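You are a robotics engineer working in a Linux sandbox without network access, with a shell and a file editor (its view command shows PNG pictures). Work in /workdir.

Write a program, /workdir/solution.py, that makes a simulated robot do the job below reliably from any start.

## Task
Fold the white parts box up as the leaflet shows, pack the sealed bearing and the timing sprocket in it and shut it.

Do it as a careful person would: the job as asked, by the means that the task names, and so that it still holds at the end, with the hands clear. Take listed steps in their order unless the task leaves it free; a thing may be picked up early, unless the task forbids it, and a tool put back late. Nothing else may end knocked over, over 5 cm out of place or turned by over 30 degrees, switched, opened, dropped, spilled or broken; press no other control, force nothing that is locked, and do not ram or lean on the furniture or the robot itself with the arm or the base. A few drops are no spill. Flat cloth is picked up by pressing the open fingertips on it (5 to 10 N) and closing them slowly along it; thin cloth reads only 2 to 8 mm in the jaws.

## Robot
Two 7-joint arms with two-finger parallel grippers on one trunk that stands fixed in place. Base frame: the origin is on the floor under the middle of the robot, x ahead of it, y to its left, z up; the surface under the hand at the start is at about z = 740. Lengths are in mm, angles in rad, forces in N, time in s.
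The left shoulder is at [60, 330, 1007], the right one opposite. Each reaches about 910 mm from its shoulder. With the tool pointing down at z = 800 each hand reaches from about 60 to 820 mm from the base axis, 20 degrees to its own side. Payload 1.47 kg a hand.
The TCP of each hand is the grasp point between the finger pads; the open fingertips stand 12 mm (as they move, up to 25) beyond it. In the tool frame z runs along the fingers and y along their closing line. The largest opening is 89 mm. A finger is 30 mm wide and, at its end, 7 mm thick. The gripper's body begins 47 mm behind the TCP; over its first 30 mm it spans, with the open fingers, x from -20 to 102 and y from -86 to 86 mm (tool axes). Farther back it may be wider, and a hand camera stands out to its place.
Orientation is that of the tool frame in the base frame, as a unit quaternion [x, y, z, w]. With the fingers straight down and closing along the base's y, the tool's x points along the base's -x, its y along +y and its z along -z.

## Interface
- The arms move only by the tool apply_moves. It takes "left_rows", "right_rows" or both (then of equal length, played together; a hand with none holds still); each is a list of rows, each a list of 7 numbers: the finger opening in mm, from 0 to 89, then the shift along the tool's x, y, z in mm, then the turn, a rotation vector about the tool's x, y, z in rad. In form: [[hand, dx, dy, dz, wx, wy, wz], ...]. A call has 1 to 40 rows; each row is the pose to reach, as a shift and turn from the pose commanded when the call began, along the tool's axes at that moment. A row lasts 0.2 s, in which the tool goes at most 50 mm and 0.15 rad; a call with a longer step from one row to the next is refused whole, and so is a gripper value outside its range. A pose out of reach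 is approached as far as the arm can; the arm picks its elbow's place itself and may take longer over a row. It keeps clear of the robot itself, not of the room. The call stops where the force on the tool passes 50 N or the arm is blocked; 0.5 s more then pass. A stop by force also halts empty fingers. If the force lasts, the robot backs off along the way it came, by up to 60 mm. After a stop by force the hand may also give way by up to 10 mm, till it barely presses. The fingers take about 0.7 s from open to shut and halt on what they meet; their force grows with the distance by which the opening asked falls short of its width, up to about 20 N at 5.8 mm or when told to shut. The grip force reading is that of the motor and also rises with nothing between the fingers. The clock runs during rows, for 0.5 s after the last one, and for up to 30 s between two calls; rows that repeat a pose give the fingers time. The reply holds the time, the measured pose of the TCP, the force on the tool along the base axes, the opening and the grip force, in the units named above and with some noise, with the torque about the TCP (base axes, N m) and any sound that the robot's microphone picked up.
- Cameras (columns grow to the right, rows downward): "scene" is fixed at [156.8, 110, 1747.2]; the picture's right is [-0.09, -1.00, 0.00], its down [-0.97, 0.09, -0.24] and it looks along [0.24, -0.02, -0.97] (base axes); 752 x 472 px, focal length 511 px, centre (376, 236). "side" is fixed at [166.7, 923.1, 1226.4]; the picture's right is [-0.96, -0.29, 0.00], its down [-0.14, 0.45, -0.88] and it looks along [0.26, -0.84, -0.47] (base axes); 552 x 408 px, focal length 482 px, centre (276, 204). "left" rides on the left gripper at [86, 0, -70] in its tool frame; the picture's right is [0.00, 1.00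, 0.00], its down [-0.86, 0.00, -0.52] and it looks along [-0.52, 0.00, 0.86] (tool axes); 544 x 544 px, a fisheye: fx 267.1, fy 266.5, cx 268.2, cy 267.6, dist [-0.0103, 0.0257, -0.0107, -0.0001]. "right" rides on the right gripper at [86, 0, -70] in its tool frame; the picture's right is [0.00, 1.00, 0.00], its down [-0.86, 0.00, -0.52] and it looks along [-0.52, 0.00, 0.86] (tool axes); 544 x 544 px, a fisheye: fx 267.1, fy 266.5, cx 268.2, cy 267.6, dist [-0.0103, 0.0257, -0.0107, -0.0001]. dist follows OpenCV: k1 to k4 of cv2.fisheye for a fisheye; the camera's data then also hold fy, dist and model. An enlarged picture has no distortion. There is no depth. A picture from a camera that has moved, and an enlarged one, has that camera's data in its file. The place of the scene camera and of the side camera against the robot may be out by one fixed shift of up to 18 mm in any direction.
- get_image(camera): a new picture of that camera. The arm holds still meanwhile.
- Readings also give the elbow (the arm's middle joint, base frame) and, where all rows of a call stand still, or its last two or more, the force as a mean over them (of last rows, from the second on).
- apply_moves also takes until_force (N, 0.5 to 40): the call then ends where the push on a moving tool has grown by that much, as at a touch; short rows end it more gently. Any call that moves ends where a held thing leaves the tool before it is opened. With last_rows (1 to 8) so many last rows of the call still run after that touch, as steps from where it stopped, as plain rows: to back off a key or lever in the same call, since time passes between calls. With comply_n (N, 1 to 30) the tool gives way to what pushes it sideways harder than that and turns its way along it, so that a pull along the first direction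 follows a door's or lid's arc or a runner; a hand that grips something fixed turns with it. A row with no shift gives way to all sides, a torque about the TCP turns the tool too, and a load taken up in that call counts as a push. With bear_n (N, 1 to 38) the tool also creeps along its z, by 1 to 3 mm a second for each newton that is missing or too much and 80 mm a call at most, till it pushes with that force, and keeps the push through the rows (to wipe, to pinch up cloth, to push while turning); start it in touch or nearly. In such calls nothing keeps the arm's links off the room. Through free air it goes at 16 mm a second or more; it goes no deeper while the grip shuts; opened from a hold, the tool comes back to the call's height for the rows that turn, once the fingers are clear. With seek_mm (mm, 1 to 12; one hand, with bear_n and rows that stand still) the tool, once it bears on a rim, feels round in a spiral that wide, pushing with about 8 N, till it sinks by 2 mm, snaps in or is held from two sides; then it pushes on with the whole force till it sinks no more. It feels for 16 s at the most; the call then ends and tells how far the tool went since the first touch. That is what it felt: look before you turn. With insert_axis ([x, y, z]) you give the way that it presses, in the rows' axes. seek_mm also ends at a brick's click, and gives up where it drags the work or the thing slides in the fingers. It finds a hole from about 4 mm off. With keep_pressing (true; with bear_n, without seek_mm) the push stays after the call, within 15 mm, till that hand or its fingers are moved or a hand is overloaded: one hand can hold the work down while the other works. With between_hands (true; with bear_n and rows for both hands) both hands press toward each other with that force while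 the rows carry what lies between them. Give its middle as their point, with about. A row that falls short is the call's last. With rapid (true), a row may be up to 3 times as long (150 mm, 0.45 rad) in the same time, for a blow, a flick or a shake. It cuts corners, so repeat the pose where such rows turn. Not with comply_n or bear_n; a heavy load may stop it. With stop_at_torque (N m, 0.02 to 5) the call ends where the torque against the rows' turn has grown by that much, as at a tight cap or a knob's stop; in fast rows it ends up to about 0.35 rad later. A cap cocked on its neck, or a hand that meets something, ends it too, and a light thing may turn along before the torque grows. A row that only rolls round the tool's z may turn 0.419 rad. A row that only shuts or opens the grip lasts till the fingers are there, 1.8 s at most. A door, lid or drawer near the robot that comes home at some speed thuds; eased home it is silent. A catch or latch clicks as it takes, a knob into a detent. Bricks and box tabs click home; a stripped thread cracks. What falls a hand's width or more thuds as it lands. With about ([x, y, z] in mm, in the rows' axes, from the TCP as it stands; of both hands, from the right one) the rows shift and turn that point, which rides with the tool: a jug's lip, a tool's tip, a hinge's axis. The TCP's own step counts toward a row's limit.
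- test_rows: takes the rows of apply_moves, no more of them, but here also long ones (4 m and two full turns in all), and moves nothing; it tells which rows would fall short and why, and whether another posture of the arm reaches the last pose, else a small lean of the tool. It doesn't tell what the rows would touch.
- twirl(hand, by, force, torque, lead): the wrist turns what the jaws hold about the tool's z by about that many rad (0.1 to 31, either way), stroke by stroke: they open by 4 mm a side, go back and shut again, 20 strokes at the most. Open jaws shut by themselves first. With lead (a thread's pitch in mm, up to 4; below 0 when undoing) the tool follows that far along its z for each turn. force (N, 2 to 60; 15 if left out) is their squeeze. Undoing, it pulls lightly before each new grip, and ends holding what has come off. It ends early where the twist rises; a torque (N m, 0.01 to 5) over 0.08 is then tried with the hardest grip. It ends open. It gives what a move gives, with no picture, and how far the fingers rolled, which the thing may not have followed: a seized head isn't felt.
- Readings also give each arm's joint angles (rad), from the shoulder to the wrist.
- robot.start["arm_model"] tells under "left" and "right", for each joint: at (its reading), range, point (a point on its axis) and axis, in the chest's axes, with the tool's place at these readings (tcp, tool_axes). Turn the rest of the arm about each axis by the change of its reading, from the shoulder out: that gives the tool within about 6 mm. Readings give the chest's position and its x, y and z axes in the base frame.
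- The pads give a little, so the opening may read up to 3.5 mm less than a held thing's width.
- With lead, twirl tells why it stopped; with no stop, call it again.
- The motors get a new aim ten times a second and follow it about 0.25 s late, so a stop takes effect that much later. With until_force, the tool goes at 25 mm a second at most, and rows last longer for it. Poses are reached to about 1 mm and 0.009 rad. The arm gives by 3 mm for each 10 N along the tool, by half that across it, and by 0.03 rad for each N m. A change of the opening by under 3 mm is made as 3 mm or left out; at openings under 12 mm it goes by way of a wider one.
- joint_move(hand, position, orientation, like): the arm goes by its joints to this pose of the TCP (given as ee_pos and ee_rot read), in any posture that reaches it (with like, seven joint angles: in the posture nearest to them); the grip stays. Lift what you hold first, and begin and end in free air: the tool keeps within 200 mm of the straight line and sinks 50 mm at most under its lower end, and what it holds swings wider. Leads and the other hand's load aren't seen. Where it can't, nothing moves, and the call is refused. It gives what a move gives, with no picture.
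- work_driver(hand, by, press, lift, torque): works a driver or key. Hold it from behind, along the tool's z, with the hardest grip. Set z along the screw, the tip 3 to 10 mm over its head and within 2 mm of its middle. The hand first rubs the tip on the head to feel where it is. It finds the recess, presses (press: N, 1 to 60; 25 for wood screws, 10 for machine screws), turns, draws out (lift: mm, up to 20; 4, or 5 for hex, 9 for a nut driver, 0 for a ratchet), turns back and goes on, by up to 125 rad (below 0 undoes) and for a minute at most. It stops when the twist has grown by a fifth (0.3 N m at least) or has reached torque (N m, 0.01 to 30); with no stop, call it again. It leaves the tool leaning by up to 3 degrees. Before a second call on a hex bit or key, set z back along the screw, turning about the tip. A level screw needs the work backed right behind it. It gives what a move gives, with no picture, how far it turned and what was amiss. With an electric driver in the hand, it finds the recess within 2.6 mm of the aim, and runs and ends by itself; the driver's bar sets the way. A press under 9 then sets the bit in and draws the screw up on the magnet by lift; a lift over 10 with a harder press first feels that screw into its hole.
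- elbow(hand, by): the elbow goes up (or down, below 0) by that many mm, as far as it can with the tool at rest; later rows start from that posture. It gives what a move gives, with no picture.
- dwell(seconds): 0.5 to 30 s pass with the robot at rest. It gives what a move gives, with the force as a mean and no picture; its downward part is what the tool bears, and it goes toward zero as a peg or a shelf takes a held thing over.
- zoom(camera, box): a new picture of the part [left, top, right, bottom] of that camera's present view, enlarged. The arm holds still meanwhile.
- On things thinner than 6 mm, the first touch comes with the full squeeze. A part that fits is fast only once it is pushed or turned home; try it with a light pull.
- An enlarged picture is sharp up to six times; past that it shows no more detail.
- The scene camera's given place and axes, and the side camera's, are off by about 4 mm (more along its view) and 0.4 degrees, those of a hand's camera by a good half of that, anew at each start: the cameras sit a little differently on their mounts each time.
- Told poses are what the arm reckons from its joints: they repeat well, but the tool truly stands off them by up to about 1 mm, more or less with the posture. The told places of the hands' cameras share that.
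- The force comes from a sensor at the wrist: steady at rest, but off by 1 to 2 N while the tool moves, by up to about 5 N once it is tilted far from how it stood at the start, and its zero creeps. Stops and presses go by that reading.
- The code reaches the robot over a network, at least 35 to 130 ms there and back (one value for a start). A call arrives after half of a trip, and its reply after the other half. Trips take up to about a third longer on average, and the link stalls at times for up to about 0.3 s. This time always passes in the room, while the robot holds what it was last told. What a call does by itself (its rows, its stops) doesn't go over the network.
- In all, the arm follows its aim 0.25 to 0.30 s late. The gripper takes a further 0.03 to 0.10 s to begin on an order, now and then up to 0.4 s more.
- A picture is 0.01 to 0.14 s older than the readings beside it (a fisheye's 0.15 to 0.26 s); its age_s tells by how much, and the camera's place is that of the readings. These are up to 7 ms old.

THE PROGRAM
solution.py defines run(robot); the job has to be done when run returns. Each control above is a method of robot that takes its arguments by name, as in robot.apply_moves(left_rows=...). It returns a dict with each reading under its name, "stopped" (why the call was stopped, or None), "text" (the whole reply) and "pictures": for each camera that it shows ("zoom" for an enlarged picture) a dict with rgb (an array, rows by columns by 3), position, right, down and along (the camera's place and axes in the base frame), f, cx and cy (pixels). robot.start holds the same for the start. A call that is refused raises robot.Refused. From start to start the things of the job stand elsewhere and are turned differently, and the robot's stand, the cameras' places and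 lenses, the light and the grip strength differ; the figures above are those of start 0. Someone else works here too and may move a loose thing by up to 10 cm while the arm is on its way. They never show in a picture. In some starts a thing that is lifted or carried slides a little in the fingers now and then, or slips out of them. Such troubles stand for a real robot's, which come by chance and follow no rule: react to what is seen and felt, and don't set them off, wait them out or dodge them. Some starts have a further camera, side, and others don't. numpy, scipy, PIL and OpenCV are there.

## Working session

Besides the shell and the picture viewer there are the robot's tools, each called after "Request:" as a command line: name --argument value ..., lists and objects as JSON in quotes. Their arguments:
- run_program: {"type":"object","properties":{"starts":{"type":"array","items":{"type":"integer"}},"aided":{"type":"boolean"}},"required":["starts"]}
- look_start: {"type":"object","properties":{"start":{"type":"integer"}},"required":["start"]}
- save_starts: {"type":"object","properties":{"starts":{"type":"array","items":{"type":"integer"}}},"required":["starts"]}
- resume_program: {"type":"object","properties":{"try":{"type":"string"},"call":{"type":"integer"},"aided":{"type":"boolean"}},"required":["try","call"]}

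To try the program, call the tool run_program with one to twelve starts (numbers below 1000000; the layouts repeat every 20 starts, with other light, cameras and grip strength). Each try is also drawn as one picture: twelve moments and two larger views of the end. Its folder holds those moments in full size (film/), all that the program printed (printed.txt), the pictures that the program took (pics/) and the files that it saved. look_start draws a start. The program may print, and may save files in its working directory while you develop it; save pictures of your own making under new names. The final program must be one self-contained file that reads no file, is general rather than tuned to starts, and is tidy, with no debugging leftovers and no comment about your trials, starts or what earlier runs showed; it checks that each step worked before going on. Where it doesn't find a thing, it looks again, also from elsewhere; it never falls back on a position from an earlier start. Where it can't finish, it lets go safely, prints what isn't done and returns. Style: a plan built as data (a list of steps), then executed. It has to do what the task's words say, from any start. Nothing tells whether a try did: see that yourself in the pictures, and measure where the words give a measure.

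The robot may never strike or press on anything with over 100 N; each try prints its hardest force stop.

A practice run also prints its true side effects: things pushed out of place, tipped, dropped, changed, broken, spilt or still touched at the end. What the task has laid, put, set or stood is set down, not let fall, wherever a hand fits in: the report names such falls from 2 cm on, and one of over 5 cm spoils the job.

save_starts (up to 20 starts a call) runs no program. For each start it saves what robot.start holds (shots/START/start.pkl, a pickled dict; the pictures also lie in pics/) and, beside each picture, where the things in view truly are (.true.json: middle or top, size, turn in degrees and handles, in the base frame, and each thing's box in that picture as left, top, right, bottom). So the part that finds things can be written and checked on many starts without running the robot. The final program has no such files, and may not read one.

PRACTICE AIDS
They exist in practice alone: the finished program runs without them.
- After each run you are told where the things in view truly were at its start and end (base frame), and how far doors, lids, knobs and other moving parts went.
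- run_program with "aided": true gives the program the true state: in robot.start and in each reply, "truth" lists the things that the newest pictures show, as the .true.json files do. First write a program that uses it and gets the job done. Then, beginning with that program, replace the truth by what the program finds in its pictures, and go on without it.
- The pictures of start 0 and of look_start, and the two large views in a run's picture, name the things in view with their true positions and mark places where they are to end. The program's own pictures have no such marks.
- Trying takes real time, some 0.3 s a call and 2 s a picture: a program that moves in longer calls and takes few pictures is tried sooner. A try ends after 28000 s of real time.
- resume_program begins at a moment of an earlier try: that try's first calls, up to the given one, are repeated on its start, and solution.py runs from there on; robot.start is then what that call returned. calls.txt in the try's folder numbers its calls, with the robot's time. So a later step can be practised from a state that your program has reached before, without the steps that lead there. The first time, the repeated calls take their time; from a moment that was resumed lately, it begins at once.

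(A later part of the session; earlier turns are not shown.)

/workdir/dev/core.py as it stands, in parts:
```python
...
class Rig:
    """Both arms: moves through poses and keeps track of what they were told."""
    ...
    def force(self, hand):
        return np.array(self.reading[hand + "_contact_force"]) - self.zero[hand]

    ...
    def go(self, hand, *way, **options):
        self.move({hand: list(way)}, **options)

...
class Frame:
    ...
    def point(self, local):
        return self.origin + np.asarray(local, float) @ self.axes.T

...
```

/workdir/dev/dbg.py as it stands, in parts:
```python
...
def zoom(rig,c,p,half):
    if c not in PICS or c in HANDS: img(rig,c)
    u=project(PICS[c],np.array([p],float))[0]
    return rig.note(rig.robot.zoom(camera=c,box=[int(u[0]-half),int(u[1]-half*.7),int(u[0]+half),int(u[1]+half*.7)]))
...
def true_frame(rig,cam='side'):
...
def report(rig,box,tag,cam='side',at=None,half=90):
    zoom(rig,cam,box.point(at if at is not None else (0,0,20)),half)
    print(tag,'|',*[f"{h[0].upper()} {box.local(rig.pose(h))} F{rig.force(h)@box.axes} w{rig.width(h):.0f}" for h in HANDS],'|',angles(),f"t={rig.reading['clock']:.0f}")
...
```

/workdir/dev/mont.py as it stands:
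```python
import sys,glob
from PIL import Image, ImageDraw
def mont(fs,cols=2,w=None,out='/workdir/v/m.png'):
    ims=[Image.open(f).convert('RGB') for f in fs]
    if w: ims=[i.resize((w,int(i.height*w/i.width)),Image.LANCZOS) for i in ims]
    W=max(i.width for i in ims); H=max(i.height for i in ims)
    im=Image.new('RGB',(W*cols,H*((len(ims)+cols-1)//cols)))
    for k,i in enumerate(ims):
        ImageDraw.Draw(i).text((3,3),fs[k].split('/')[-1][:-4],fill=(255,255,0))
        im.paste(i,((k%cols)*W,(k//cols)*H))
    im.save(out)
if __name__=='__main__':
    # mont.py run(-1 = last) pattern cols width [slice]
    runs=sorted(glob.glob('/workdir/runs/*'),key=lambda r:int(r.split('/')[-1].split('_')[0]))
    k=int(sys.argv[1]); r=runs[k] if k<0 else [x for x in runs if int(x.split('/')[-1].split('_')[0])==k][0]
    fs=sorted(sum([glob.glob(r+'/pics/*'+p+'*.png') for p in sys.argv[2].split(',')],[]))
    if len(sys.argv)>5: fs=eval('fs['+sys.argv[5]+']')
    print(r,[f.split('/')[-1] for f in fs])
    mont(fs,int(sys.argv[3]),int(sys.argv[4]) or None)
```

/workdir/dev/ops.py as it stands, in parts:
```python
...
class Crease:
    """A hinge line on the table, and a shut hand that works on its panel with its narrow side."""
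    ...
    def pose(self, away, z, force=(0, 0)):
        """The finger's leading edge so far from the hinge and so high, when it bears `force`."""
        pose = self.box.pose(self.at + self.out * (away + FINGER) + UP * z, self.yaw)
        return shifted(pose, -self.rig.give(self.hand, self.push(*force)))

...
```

Request:
resume_program --try "023_start7" --call 153 --aided true

```text
start 7: the program ran to its end; ended at 286 s after 19 calls; force stops 0; side effects: parts carton inner is still touched; parts carton right back ear is still touched; parts carton left back ear is still touched; picture: runs/025_start7/film.png
truly, at the start (base frame, mm): white parts box middle [490.0, 57.0, 741.0], turned 1.0 degrees; sealed bearing middle [323.0, -253.0, 749.0], turned -153.0 degrees; white parts box inside top [489.0, 59.0, 743.0], turned 1.0 degrees; timing sprocket middle [423.0, -283.0, 750.0], turned 103.0 degrees; white parts box back wall middle [487.0, 174.0, 741.0], turned to -0.0 degrees (shut 90.0, open 0.0); white parts box left side middle [377.0, 54.0, 741.0], turned to 0.0 degrees (shut 90.0, open 0.0); white parts box left back ear middle [375.0, 171.0, 741.0], turned to 0.0 degrees (shut 90.0, open 0.0); white parts box right side middle [602.0, 60.0, 741.0], turned to 0.0 degrees (shut 90.0, open 0.0); white parts box right back ear middle [598.0, 176.0, 741.0], turned to 0.0 degrees (shut 90.0, open 0.0); white parts box front wall middle [493.0, -60.0, 741.0], turned to -0.0 degrees (shut 90.0, open 0.0); white parts box lid middle [484.0, 286.0, 741.0], turned to 0.0 degrees (shut 90.0, open 0.0); white parts box left front ear middle [381.0, -64.0, 741.0], turned to -0.0 degrees (shut 90.0, open 0.0); white parts box left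 lid wing middle [382.0, 287.0, 741.0], turned to 0.0 degrees (shut 90.0, open 0.0); white parts box wall top middle [493.0, -89.0, 741.0], turned to -0.0 degrees (shut 90.0, open 0.0); white parts box right front ear middle [605.0, -58.0, 741.0], turned to -0.0 degrees (shut 90.0, open 0.0); white parts box right lid wing middle [585.0, 292.0, 741.0], turned to 0.0 degrees (shut 90.0, open 0.0)
truly, at the end (base frame, mm): white parts box middle [451.0, 8.0, 741.0], turned 1.0 degrees; sealed bearing middle [323.0, -253.0, 749.0], turned -153.0 degrees; white parts box inside top [451.0, 10.0, 743.0], turned 1.0 degrees; timing sprocket middle [423.0, -283.0, 750.0], turned 103.0 degrees; white parts box inner wall middle [452.0, -51.0, 794.0], turned to 18.9 degrees (shut 90.0, open 0.0); white parts box wall top middle [452.0, -79.0, 794.0], turned to 71.2 degrees (shut 90.0, open 0.0); white parts box back wall middle [450.0, 125.0, 742.0], turned to 0.0 degrees (shut 90.0, open 0.0); white parts box front wall middle [452.0, -83.0, 767.0], turned to 91.1 degrees (shut 90.0, open 0.0); white parts box right back ear middle [510.0, 97.0, 769.0], turned to 89.4 degrees (shut 90.0, open 0.0); white parts box left back ear middle [390.0, 95.0, 769.0], turned to 90.1 degrees (shut 90.0, open 0.0); white parts box left front ear middle [393.0, -75.0, 769.0], turned to 102.4 degrees (shut 90.0, open 0.0); white parts box right front ear middle [512.0, -72.0, 769.0], turned to 105.5 degrees (shut 90.0, open 0.0); white parts box left side middle [363.0, 7.0, 767.0], turned to 86.1 degrees (shut 90.0, open 0.0); white parts box right side middle [539.0, 9.0, 767.0], turned to 86.4 degrees (shut 90.0, open 0.0); white parts box lid middle [448.0, 237.0, 742.0], turned to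 -0.0 degrees (shut 90.0, open 0.0); white parts box right lid wing middle [550.0, 242.0, 742.0], turned to 0.1 degrees (shut 90.0, open 0.0)
truly, parts that move: white parts box back wall turns from 90 (shut) to 0 (open) degrees: -0 at the start, -0 to -0 on the way, 0 at the end; white parts box left side turns from 90 (shut) to 0 (open) degrees: 0 at the start, 0 to 86.1 on the way, 86.1 at the end; white parts box left back ear turns from 90 (shut) to 0 (open) degrees: 0 at the start, 0 to 91.3 on the way, 90.1 at the end; white parts box right side turns from 90 (shut) to 0 (open) degrees: 0 at the start, 0 to 86.4 on the way, 86.4 at the end; white parts box right back ear turns from 90 (shut) to 0 (open) degrees: 0 at the start, 0 to 90.8 on the way, 89.4 at the end; white parts box front wall turns from 90 (shut) to 0 (open) degrees: -0 at the start, -0 to 100.3 on the way, 91.1 at the end; white parts box lid turns from 90 (shut) to 0 (open) degrees: 0 at the start, 0 to 0 on the way, -0 at the end; white parts box left front ear turns from 90 (shut) to 0 (open) degrees: -0 at the start, -0 to 137.6 on the way, 102.4 at the end
rolled | L [ 0.4 14.6  7.1] F[ 2.5 -0.5 22.4] w0 R [  0.5 -62.7  68.8] F[-0.3  0.3  4.8] w0 | S-=68 S+=69 Ef-=128 Ef+=130 Eb-=90 Eb+=90 F=100 T=44 I=14 box[451.0, 8.0, 741.0],1.0,t0 t=272
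free | L [ 0.5 15.2 84.9] F[ 0.   1.9 -1.2] w0 R [  1.1 -63.6  68.8] F[-0.5 -2.4  5.9] w0 | S-=69 S+=69 Ef-=128 Ef+=128 Eb-=90 Eb+=90 F=100 T=45 I=12 box[451.0, 8.0, 741.0],1.0,t0 t=274
34 | L [ 2.1 86.7 39. ] F[-1.2  0.   8.1] w91 R [  0.6 -65.5  67.2] F[ 1.4 -2.1  2.3] w0 | S-=77 S+=76 Ef-=137 Ef+=133 Eb-=91 Eb+=90 F=98 T=51 I=12 box[451.0, 8.0, 741.0],1.0,t0 t=280
28 | L [ 2.4 86.2 33.2] F[-1.1  0.   8.9] w91 R [  0.3 -65.9  66.8] F[ 1.  -2.5  2.1] w0 | S-=80 S+=81 Ef-=137 Ef+=138 Eb-=91 Eb+=91 F=96 T=55 I=12 box[451.0, 8.0, 741.0],1.0,t0 t=281
23 | L [ 2.8 86.5 27.5] F[-0.5 -1.   7.7] w91 R [  0.  -65.5  66.3] F[ 0.7 -2.4  2. ] w0 | S-=85 S+=86 Ef-=104 Ef+=108 Eb-=91 Eb+=90 F=91 T=62 I=12 box[451.0, 8.0, 741.0],1.0,t0 t=283
(-43, 55) | L [ 2.6 86.9 26.9] F[ 0.1 -0.9  6.6] w91 R [  0.1 -63.3  57. ] F[ 0.6 -1.9  3. ] w0 | S-=86 S+=86 Ef-=102 Ef+=106 Eb-=90 Eb+=90 F=91 T=69 I=19 box[451.0, 8.0, 741.0],1.0,t0 t=284
(-43, 45) | L [ 2.6 87.3 26.5] F[ 0.8 -0.6  5.6] w91 R [  0.4 -62.8  55.3] F[-6.7 -6.9 20.1] w0 | S-=86 S+=86 Ef-=102 Ef+=106 Eb-=90 Eb+=89 F=91 T=71 I=19 box[451.0, 8.0, 741.0],1.0,t0 t=286
```

```bash
cd /workdir/dev; tail -1 ../runs/025_start7/calls.txt; cat > x5.py <<'E'
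def run(robot):
    rig=Rig(robot)
    box=true_frame(rig)
    c=Crease(rig,box,'right',-270,(0,-91.5),(0,-1))
    zoom(rig,'side',box.point((-70,-85,45)),22); zoom(rig,'scene',box.point((-70,-85,50)),22)
    rep=lambda t:report(rig,box,t,at=(-60,-85,40),half=30)
    for a,z in ((-43,38),(-43,30)):
        rig.go('right',c.pose(a,z),speed=30,rest=2); rep((a,z))
        if rig.force('right')[2]>32: break
E
./mk -r 25 172 core.py dbg.py ops.py x5.py
```

```text
172 285.6 s zoom
/workdir/runs/025_start7 call 172 285.6 state 285.5
```

Request:
resume_program --try "025_start7" --call 172 --aided true

```text
start 7: the program crashed; ended at 289 s after 7 calls; force stops 1, the hardest at 53 N; side effects: parts carton inner is still touched; parts carton right back ear is still touched; parts carton left back ear is still touched; picture: runs/026_start7/film.png
truly, at the start (base frame, mm): white parts box middle [490.0, 57.0, 741.0], turned 1.0 degrees; sealed bearing middle [323.0, -253.0, 749.0], turned -153.0 degrees; white parts box inside top [489.0, 59.0, 743.0], turned 1.0 degrees; timing sprocket middle [423.0, -283.0, 750.0], turned 103.0 degrees; white parts box back wall middle [487.0, 174.0, 741.0], turned to -0.0 degrees (shut 90.0, open 0.0); white parts box left side middle [377.0, 54.0, 741.0], turned to 0.0 degrees (shut 90.0, open 0.0); white parts box left back ear middle [375.0, 171.0, 741.0], turned to 0.0 degrees (shut 90.0, open 0.0); white parts box right side middle [602.0, 60.0, 741.0], turned to 0.0 degrees (shut 90.0, open 0.0); white parts box right back ear middle [598.0, 176.0, 741.0], turned to 0.0 degrees (shut 90.0, open 0.0); white parts box front wall middle [493.0, -60.0, 741.0], turned to -0.0 degrees (shut 90.0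, open 0.0); white parts box lid middle [484.0, 286.0, 741.0], turned to 0.0 degrees (shut 90.0, open 0.0); white parts box left front ear middle [381.0, -64.0, 741.0], turned to -0.0 degrees (shut 90.0, open 0.0); white parts box left lid wing middle [382.0, 287.0, 741.0], turned to 0.0 degrees (shut 90.0, open 0.0); white parts box wall top middle [493.0, -89.0, 741.0], turned to -0.0 degrees (shut 90.0, open 0.0); white parts box right front ear middle [605.0, -58.0, 741.0], turned to -0.0 degrees (shut 90.0, open 0.0); white parts box right lid wing middle [585.0, 292.0, 741.0], turned to 0.0 degrees (shut 90.0, open 0.0)
truly, at the end (base frame, mm): white parts box middle [451.0, 8.0, 741.0], turned 1.0 degrees; sealed bearing middle [323.0, -253.0, 749.0], turned -153.0 degrees; white parts box inside top [451.0, 10.0, 743.0], turned 1.0 degrees; timing sprocket middle [423.0, -283.0, 750.0], turned 103.0 degrees; white parts box inner wall middle [452.0, -51.0, 794.0], turned to 14.6 degrees (shut 90.0, open 0.0); white parts box wall top middle [453.0, -79.0, 793.0], turned to 75.4 degrees (shut 90.0, open 0.0); white parts box back wall middle [450.0, 125.0, 741.0], turned to 0.0 degrees (shut 90.0, open 0.0); white parts box front wall middle [453.0, -83.0, 767.0], turned to 90.9 degrees (shut 90.0, open 0.0); white parts box right back ear middle [509.0, 97.0, 769.0], turned to 89.2 degrees (shut 90.0, open 0.0); white parts box left back ear middle [391.0, 95.0, 768.0], turned to 90.0 degrees (shut 90.0, open 0.0); white parts box right front ear middle [512.0, -73.0, 769.0], turned to 101.9 degrees (shut 90.0, open 0.0); white parts box left front ear middle [394.0, -76.0, 768.0], turned to 100.6 degrees (shut 90.0, open 0.0); white parts box right side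 middle [539.0, 9.0, 767.0], turned to 86.8 degrees (shut 90.0, open 0.0); white parts box left side middle [364.0, 7.0, 767.0], turned to 87.7 degrees (shut 90.0, open 0.0); white parts box lid middle [448.0, 237.0, 742.0], turned to -0.0 degrees (shut 90.0, open 0.0); white parts box right lid wing middle [550.0, 242.0, 742.0], turned to 0.1 degrees (shut 90.0, open 0.0)
truly, parts that move: white parts box back wall turns from 90 (shut) to 0 (open) degrees: -0 at the start, -0 to -0 on the way, 0 at the end; white parts box left side turns from 90 (shut) to 0 (open) degrees: 0 at the start, 0 to 87.7 on the way, 87.7 at the end; white parts box left back ear turns from 90 (shut) to 0 (open) degrees: 0 at the start, 0 to 91.3 on the way, 90 at the end; white parts box right side turns from 90 (shut) to 0 (open) degrees: 0 at the start, 0 to 87 on the way, 86.8 at the end; white parts box right back ear turns from 90 (shut) to 0 (open) degrees: 0 at the start, 0 to 90.8 on the way, 89.2 at the end; white parts box front wall turns from 90 (shut) to 0 (open) degrees: -0 at the start, -0 to 100.3 on the way, 90.9 at the end; white parts box lid turns from 90 (shut) to 0 (open) degrees: 0 at the start, 0 to 0 on the way, -0 at the end; white parts box left front ear turns from 90 (shut) to 0 (open) degrees: -0 at the start, -0 to 137.6 on the way, 100.6 at the end
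(-43, 38) | L [ 2.4 87.6 26.3] F[ 0.8 -0.4  4.7] w91 R [  0.6 -62.8  54.5] F[-10.7  -8.   31.6] w0 | S-=87 S+=87 Ef-=103 Ef+=104 Eb-=90 Eb+=89 F=91 T=76 I=15 box[451.0, 8.0, 741.0],1.0,t0 t=287
  MSG stops so far: 1, the hardest at 53 N
  MSG stopped in row 4 (right hand): the force on the tool passed its limit at 53 N (the readings are from after the stop); the commanded pose is now the measured one
  FAIL left [453.4  95.5 767.  270.5  -0.6   0.1  89. ] [-1.5  0.2  4.7] [ 0.2  0.3  0.3  2.3 -0.1  0.6  2.2]
  FAIL right [ 452.8  -53.6  795.  -269.6   -0.1    0.9    0. ] [-1.1 -1.7  4.1] [ 0.9  0.3 -0.3  2.2  0.1  0.7  2.1]
Traceback (most recent call last):
  File "solution.py", line 388, in run
    rig.go('right',c.pose(a,z),speed=30,rest=2); rep((a,z))
    ~~~~~~^^^^^^^^^^^^^^^^^^^^^^^^^^^^^^^^^^^^^
  File "solution.py", line 180, in go
    self.move({hand: list(way)}, **options)
    ~~~~~~~~~^^^^^^^^^^^^^^^^^^^^^^^^^^^^^^
  File "solution.py", line 166, in move
    self.check(reply, parts)
    ~~~~~~~~~~^^^^^^^^^^^^^^
  File "solution.py", line 254, in check
    try: _check(s,r,hands)
         ~~~~~~^^^^^^^^^^^
  File "solution.py", line 177, in check
    raise Failed(f"a move was cut short ({reply['stopped'] or 'out of reach'})")
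<run_path>.Failed: a move was cut short (stopped in row 4 (right hand): the force on the tool passed its limit at 53 N (the readings are from after the stop); the commanded pose is now the measured one)
```

```bash
cd /workdir; python3 dev/mont.py -1 zoom 2 700 '-4:'
```

```text
/workdir/runs/026_start7 ['210_zoom.png', '212_zoom.png', '214_zoom.png', '216_zoom.png']
```

View /workdir/v/m.png

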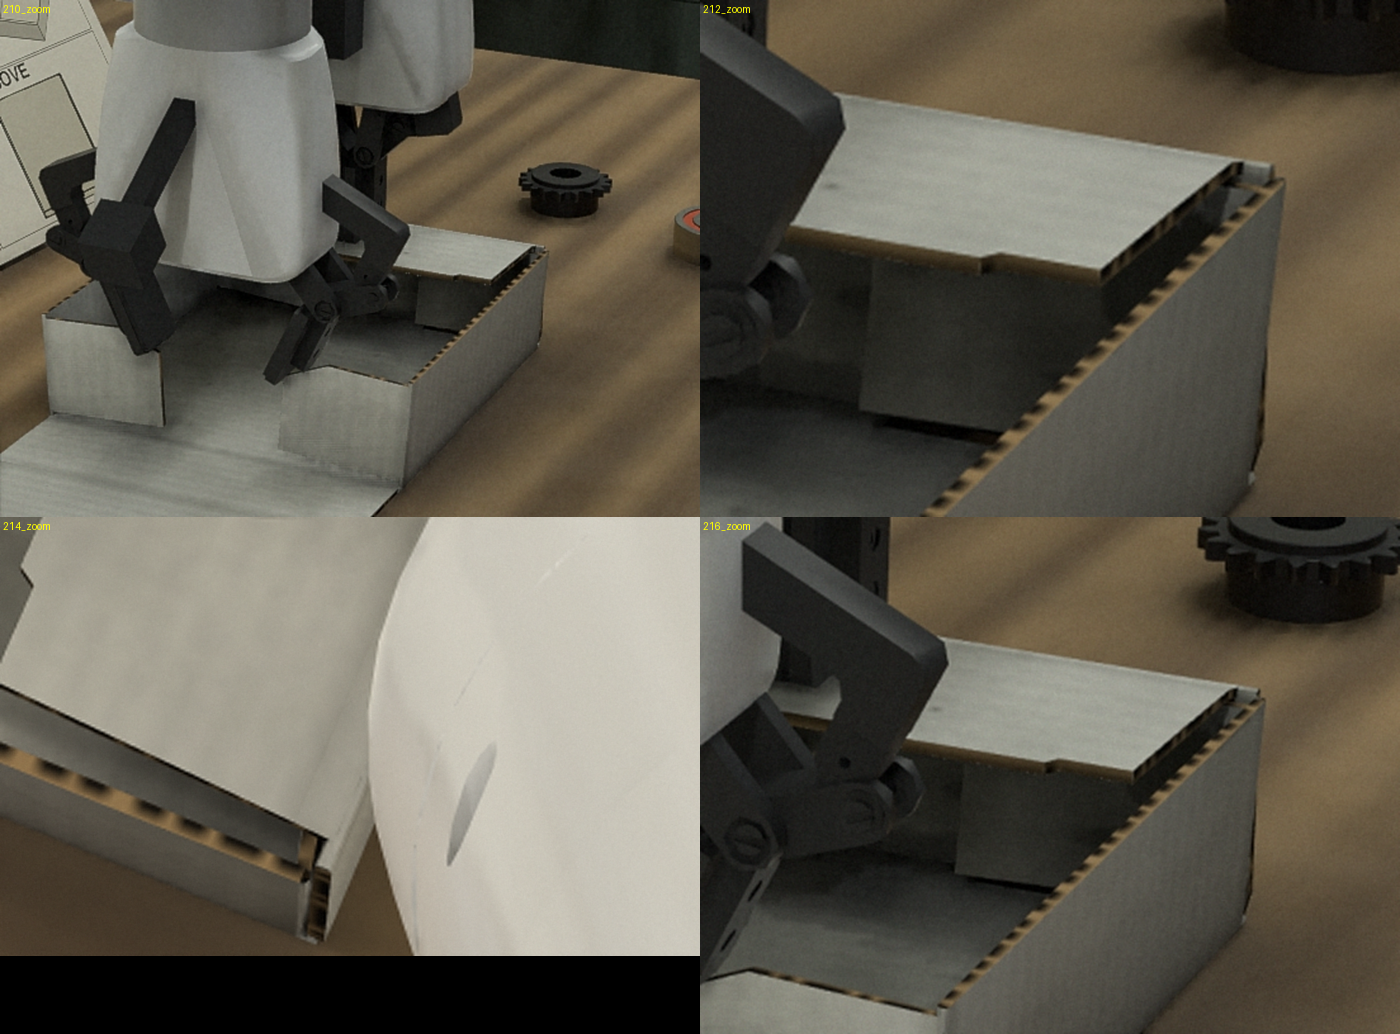

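```bash
cd /workdir; ls; ls dev runs; cat dev/core.py
```

```text
dev
pics
runs
shots
solution.py
start0
tab.py
v
dev:
core.py
dbg.py
lib.py
mk
mont.py
old
ops.py
rect.py
tr.py
x1.py
x2.py
x3.py
x4.py
x5.py

runs:
002_start10
003_start7
004_start7
005_start7
006_start7
007_start7
008_start7
009_start7
010_start7
011_start7
012_start7
013_start7
014_start7
015_start7
016_start7
017_start7
018_start7
019_start7
020_start7
021_start7
022_start7
023_start7
024_start7
025_start7
026_start7
import cv2
import numpy as np
from scipy.spatial.transform import Rotation

HANDS = ("left", "right")
UP = np.array([0.0, 0.0, 1.0])
DOWN = np.diag([-1.0, 1.0, -1.0])
TABLE_Z = 740.0
TIP = np.array([0.0, 0.0, 24.0])    # end of the shut fingers, in the tool frame
FINGER = 15.0                       # half the width of a finger
JOINT_STIFFNESS = np.array([550.0, 500.0, 550.0, 1000.0, 600.0, 500.0, 300.0])  # N m / rad


class Failed(Exception):
    """A step did not do what it should."""


def vec(*values):
    return np.array(values, float)


def rot_z(degrees):
    return Rotation.from_euler("z", degrees, degrees=True).as_matrix()


# A pose is seven numbers: the end of the shut fingers (x, y, z), the hand's yaw (unwrapped,
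# degrees), how far the wrist leans toward +x and +y (degrees), and the opening of the jaws.

def orientation(pose):
    lean = Rotation.from_rotvec([-pose[5], pose[4], 0.0], degrees=True).as_matrix()
    return lean @ rot_z(pose[3]) @ DOWN


def tcp_of(pose):
    return pose[:3] - orientation(pose) @ TIP


def shifted(pose, by):
    return np.r_[pose[:3] + by, pose[3:]]


def changed(pose, z=None, gap=None):
    pose = pose.copy()
    if z is not None:
        pose[2] = z
    if gap is not None:
        pose[6] = gap
    return pose


def finger_rise(gap):
    """How much shorter the fingers are at this opening than when shut."""
    return 54.3 - np.sqrt(55.0 ** 2 - (gap / 2 - 9.0) ** 2)


class Arm:
    """Kinematics of one arm, from the robot's own description of it."""

    def __init__(self, start, hand):
        model = start["arm_model"][hand]
        axes, origin = np.array(start["chest axes"]).T, np.array(start["chest position"])
        self.zero = np.array(model["at"])
        self.points = np.array(model["point"]) @ axes.T + origin
        self.axes = np.array(model["axis"]) @ axes.T
        self.tcp = axes @ model["tcp"] + origin
        self.tool = Rotation.from_matrix(axes @ np.array(model["tool_axes"]).T).as_matrix()

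    def forward(self, joints):
        """Fingertip, orientation and the fingertip's Jacobian at these joint angles."""
        turn, shift, points, axes = np.eye(3), np.zeros(3), [], []
        steps = Rotation.from_rotvec(self.axes * (joints - self.zero)[:, None]).as_matrix()
        for step, point, axis in zip(steps, self.points, self.axes):
            points.append(turn @ point + shift)
            axes.append(turn @ axis)
            shift = shift + turn @ (point - step @ point)
            turn = turn @ step
        tip = turn @ (self.tcp + self.tool @ TIP) + shift
        return tip, turn @ self.tool, np.vstack([np.cross(axes, tip - points).T, np.transpose(axes)])

    def upright_posture(self, pose):
        """Joint angles for the pose with the elbow straight above the arm's line."""
        joints = vec(0.5, 0.0, 0.0, 2.0, 0.0, 1.2, -2.6)
        free, scale = [0, 1, 3, 4, 5, 6], vec(1, 1, 1, 300, 300, 300)
        for _ in range(40):
            tip, turn, jacobian = self.forward(joints)
            error = np.r_[pose[:3] - tip, Rotation.from_matrix(orientation(pose) @ turn.T).as_rotvec()]
            step = np.linalg.lstsq(jacobian[:, free] * scale[:, None], error * scale, rcond=None)[0]
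            joints[free] += np.clip(step, -0.3, 0.3)
        return joints


class Rig:
    """Both arms: moves through poses and keeps track of what they were told."""

    def __init__(self, robot):
        self.robot, self.reading = robot, robot.start
        self.arms = {hand: Arm(robot.start, hand) for hand in HANDS}
        self.zero = {hand: np.zeros(3) for hand in HANDS}
        self.aim = {hand: vec(0, 0, 0, 0, 0, 0, min(89.0, robot.start[hand + "_width"])) for hand in HANDS}
        for hand in HANDS:
            self.aim[hand] = self.pose(hand)

    def note(self, reply):
        if "left_ee_pos" in reply:
            self.reading = reply
        return reply

    def pose(self, hand):
        """The measured pose, with the opening that was asked for."""
        turn = Rotation.from_quat(self.reading[hand + "_ee_rot"]).as_matrix()
        back = -turn[:, 2]
        lean = back[:2] * np.degrees(np.arctan2(np.hypot(*back[:2]), back[2])) / max(np.hypot(*back[:2]), 1e-9)
        flat = orientation(vec(0, 0, 0, 0, *lean)).T @ turn
        yaw, told = -np.degrees(np.arctan2(flat[1, 0], flat[0, 0])), self.aim[hand]
        yaw += 360 * np.round((told[3] - yaw) / 360)
        return np.r_[self.reading[hand + "_ee_pos"] + turn @ TIP, yaw, lean, told[6]]

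    def width(self, hand):
        return self.reading[hand + "_width"]

    def force(self, hand):
        return np.array(self.reading[hand + "_contact_force"]) - self.zero[hand]

    def tare(self, hand):
        self.zero[hand] = np.array(self.reading[hand + "_contact_force"])

    def give(self, hand, force):
        """How far the fingertips yield to this force."""
        jacobian = self.arms[hand].forward(np.array(self.reading[hand + "_joint angles"]))[2][:3]
        return jacobian @ (jacobian.T @ force / JOINT_STIFFNESS) / 1000

    def steps(self, hand, way, speed):
        """The way cut into poses that lie one row apart."""
        poses = [self.aim[hand]]
        for goal in way:
            last = poses[-1]
            turn = abs(goal[3] - last[3]) + np.hypot(*(goal - last)[4:6])
            far = max(np.linalg.norm(goal[:3] - last[:3]), np.linalg.norm(tcp_of(goal) - tcp_of(last)))
            count = max(1, int(np.ceil(max(far / (0.2 * speed), turn / 7.5) - 1e-6)))
            poses += list(np.linspace(last, goal, count + 1)[1:])
        return poses[1:]

    def rows(self, hand, poses):
        origin, axes = tcp_of(self.aim[hand]), orientation(self.aim[hand]).T
        return [[float(pose[6]), *(axes @ (tcp_of(pose) - origin)).tolist(),
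                 *Rotation.from_matrix(axes @ orientation(pose)).as_rotvec().tolist()] for pose in poses]

    def move(self, ways, speed=200.0, rest=0):
        """Move each hand through its list of poses, then stand for `rest` rows."""
        steps = {hand: self.steps(hand, way, speed) for hand, way in ways.items()}
        count = max(map(len, steps.values())) + rest
        for poses in steps.values():
            poses += [poses[-1]] * (count - len(poses))
        first = 0
        while first < count:
            size = 40
            for hand, poses in steps.items():
                turned = [abs(pose[3] - self.aim[hand][3]) > 150 for pose in poses[first:first + 40]]
                size = min(size, turned.index(True) if any(turned) else 40)
            parts = {hand: poses[first:first + size] for hand, poses in steps.items()}
            reply = self.note(self.robot.apply_moves(**{hand + "_rows": self.rows(hand, part)
                                                        for hand, part in parts.items()}))
            for hand, part in parts.items():
                self.aim[hand] = part[-1]
            self.check(reply, parts)
            first += size

    def check(self, reply, hands):
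        """Give up the move if it was stopped or fell short."""
        short = [hand for hand in hands if np.linalg.norm(self.pose(hand)[:3] - self.aim[hand][:3])
                 > 5 + 1.5 * np.linalg.norm(self.force(hand))
                 or abs(self.pose(hand)[3] - self.aim[hand][3]) > 6]
        if reply["stopped"] or short:
            for hand in HANDS if reply["stopped"] else short:
                self.aim[hand] = self.pose(hand)
            raise Failed(f"a move was cut short ({reply['stopped'] or 'out of reach'})")

    def go(self, hand, *way, **options):
        self.move({hand: list(way)}, **options)

    def travel(self, goals, height=130.0):
        """Rise to `height` above the table, cross over, and come down to the goals."""
        level = {hand: max(TABLE_Z + height, goal[2]) for hand, goal in goals.items()}
        low = {hand: [changed(self.aim[hand], z=level[hand])] for hand in goals
               if self.aim[hand][2] < level[hand] - 1}
        if low:
            self.move(low)
        self.move({hand: [changed(goal, z=level[hand])] for hand, goal in goals.items()})
        self.move({hand: [goal] for hand, goal in goals.items()}, speed=150.0, rest=2)
        for hand in goals:
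            self.tare(hand)

    def straighten(self, hand, pose):
        """Go to a pose high in free air with the elbow upright."""
        self.note(self.robot.joint_move(
            hand=hand, position=tcp_of(pose).tolist(), like=self.arms[hand].upright_posture(pose).tolist(),
            orientation=Rotation.from_matrix(orientation(pose)).as_quat().tolist()))
        self.aim[hand] = changed(pose, gap=self.aim[hand][6])

    def bear(self, wants, speed=20.0, tries=3, within=1.5):
        """Lean on things: each hand goes to its pose and on until it feels its force."""
        aims = {hand: shifted(pose, -self.give(hand, force)) for hand, (pose, force) in wants.items()}
        for _ in range(tries):
            self.move({hand: [aim] for hand, aim in aims.items()}, speed=speed, rest=2)
            misses = {hand: force - self.force(hand) for hand, (_, force) in wants.items()}
            worst = max(np.abs(miss).max() for miss in misses.values())
            if worst < within:
                break
            aims = {hand: shifted(aims[hand], -self.give(hand, miss)) for hand, miss in misses.items()}
        return worst


class Frame:
    """The blank's own axes: origin on the table under the middle of its floor, y toward the lid."""

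    def __init__(self, x, y, yaw):
        self.origin, self.yaw, self.axes = vec(x, y, TABLE_Z), yaw, rot_z(yaw)

    def point(self, local):
        return self.origin + np.asarray(local, float) @ self.axes.T

    def local(self, point):
        return (np.asarray(point)[..., :3] - self.origin) @ self.axes

    def pose(self, local, yaw, lean=(0, 0), gap=0.0):
        return np.r_[self.point(local), yaw + self.yaw, self.axes[:2, :2] @ lean, gap]
```

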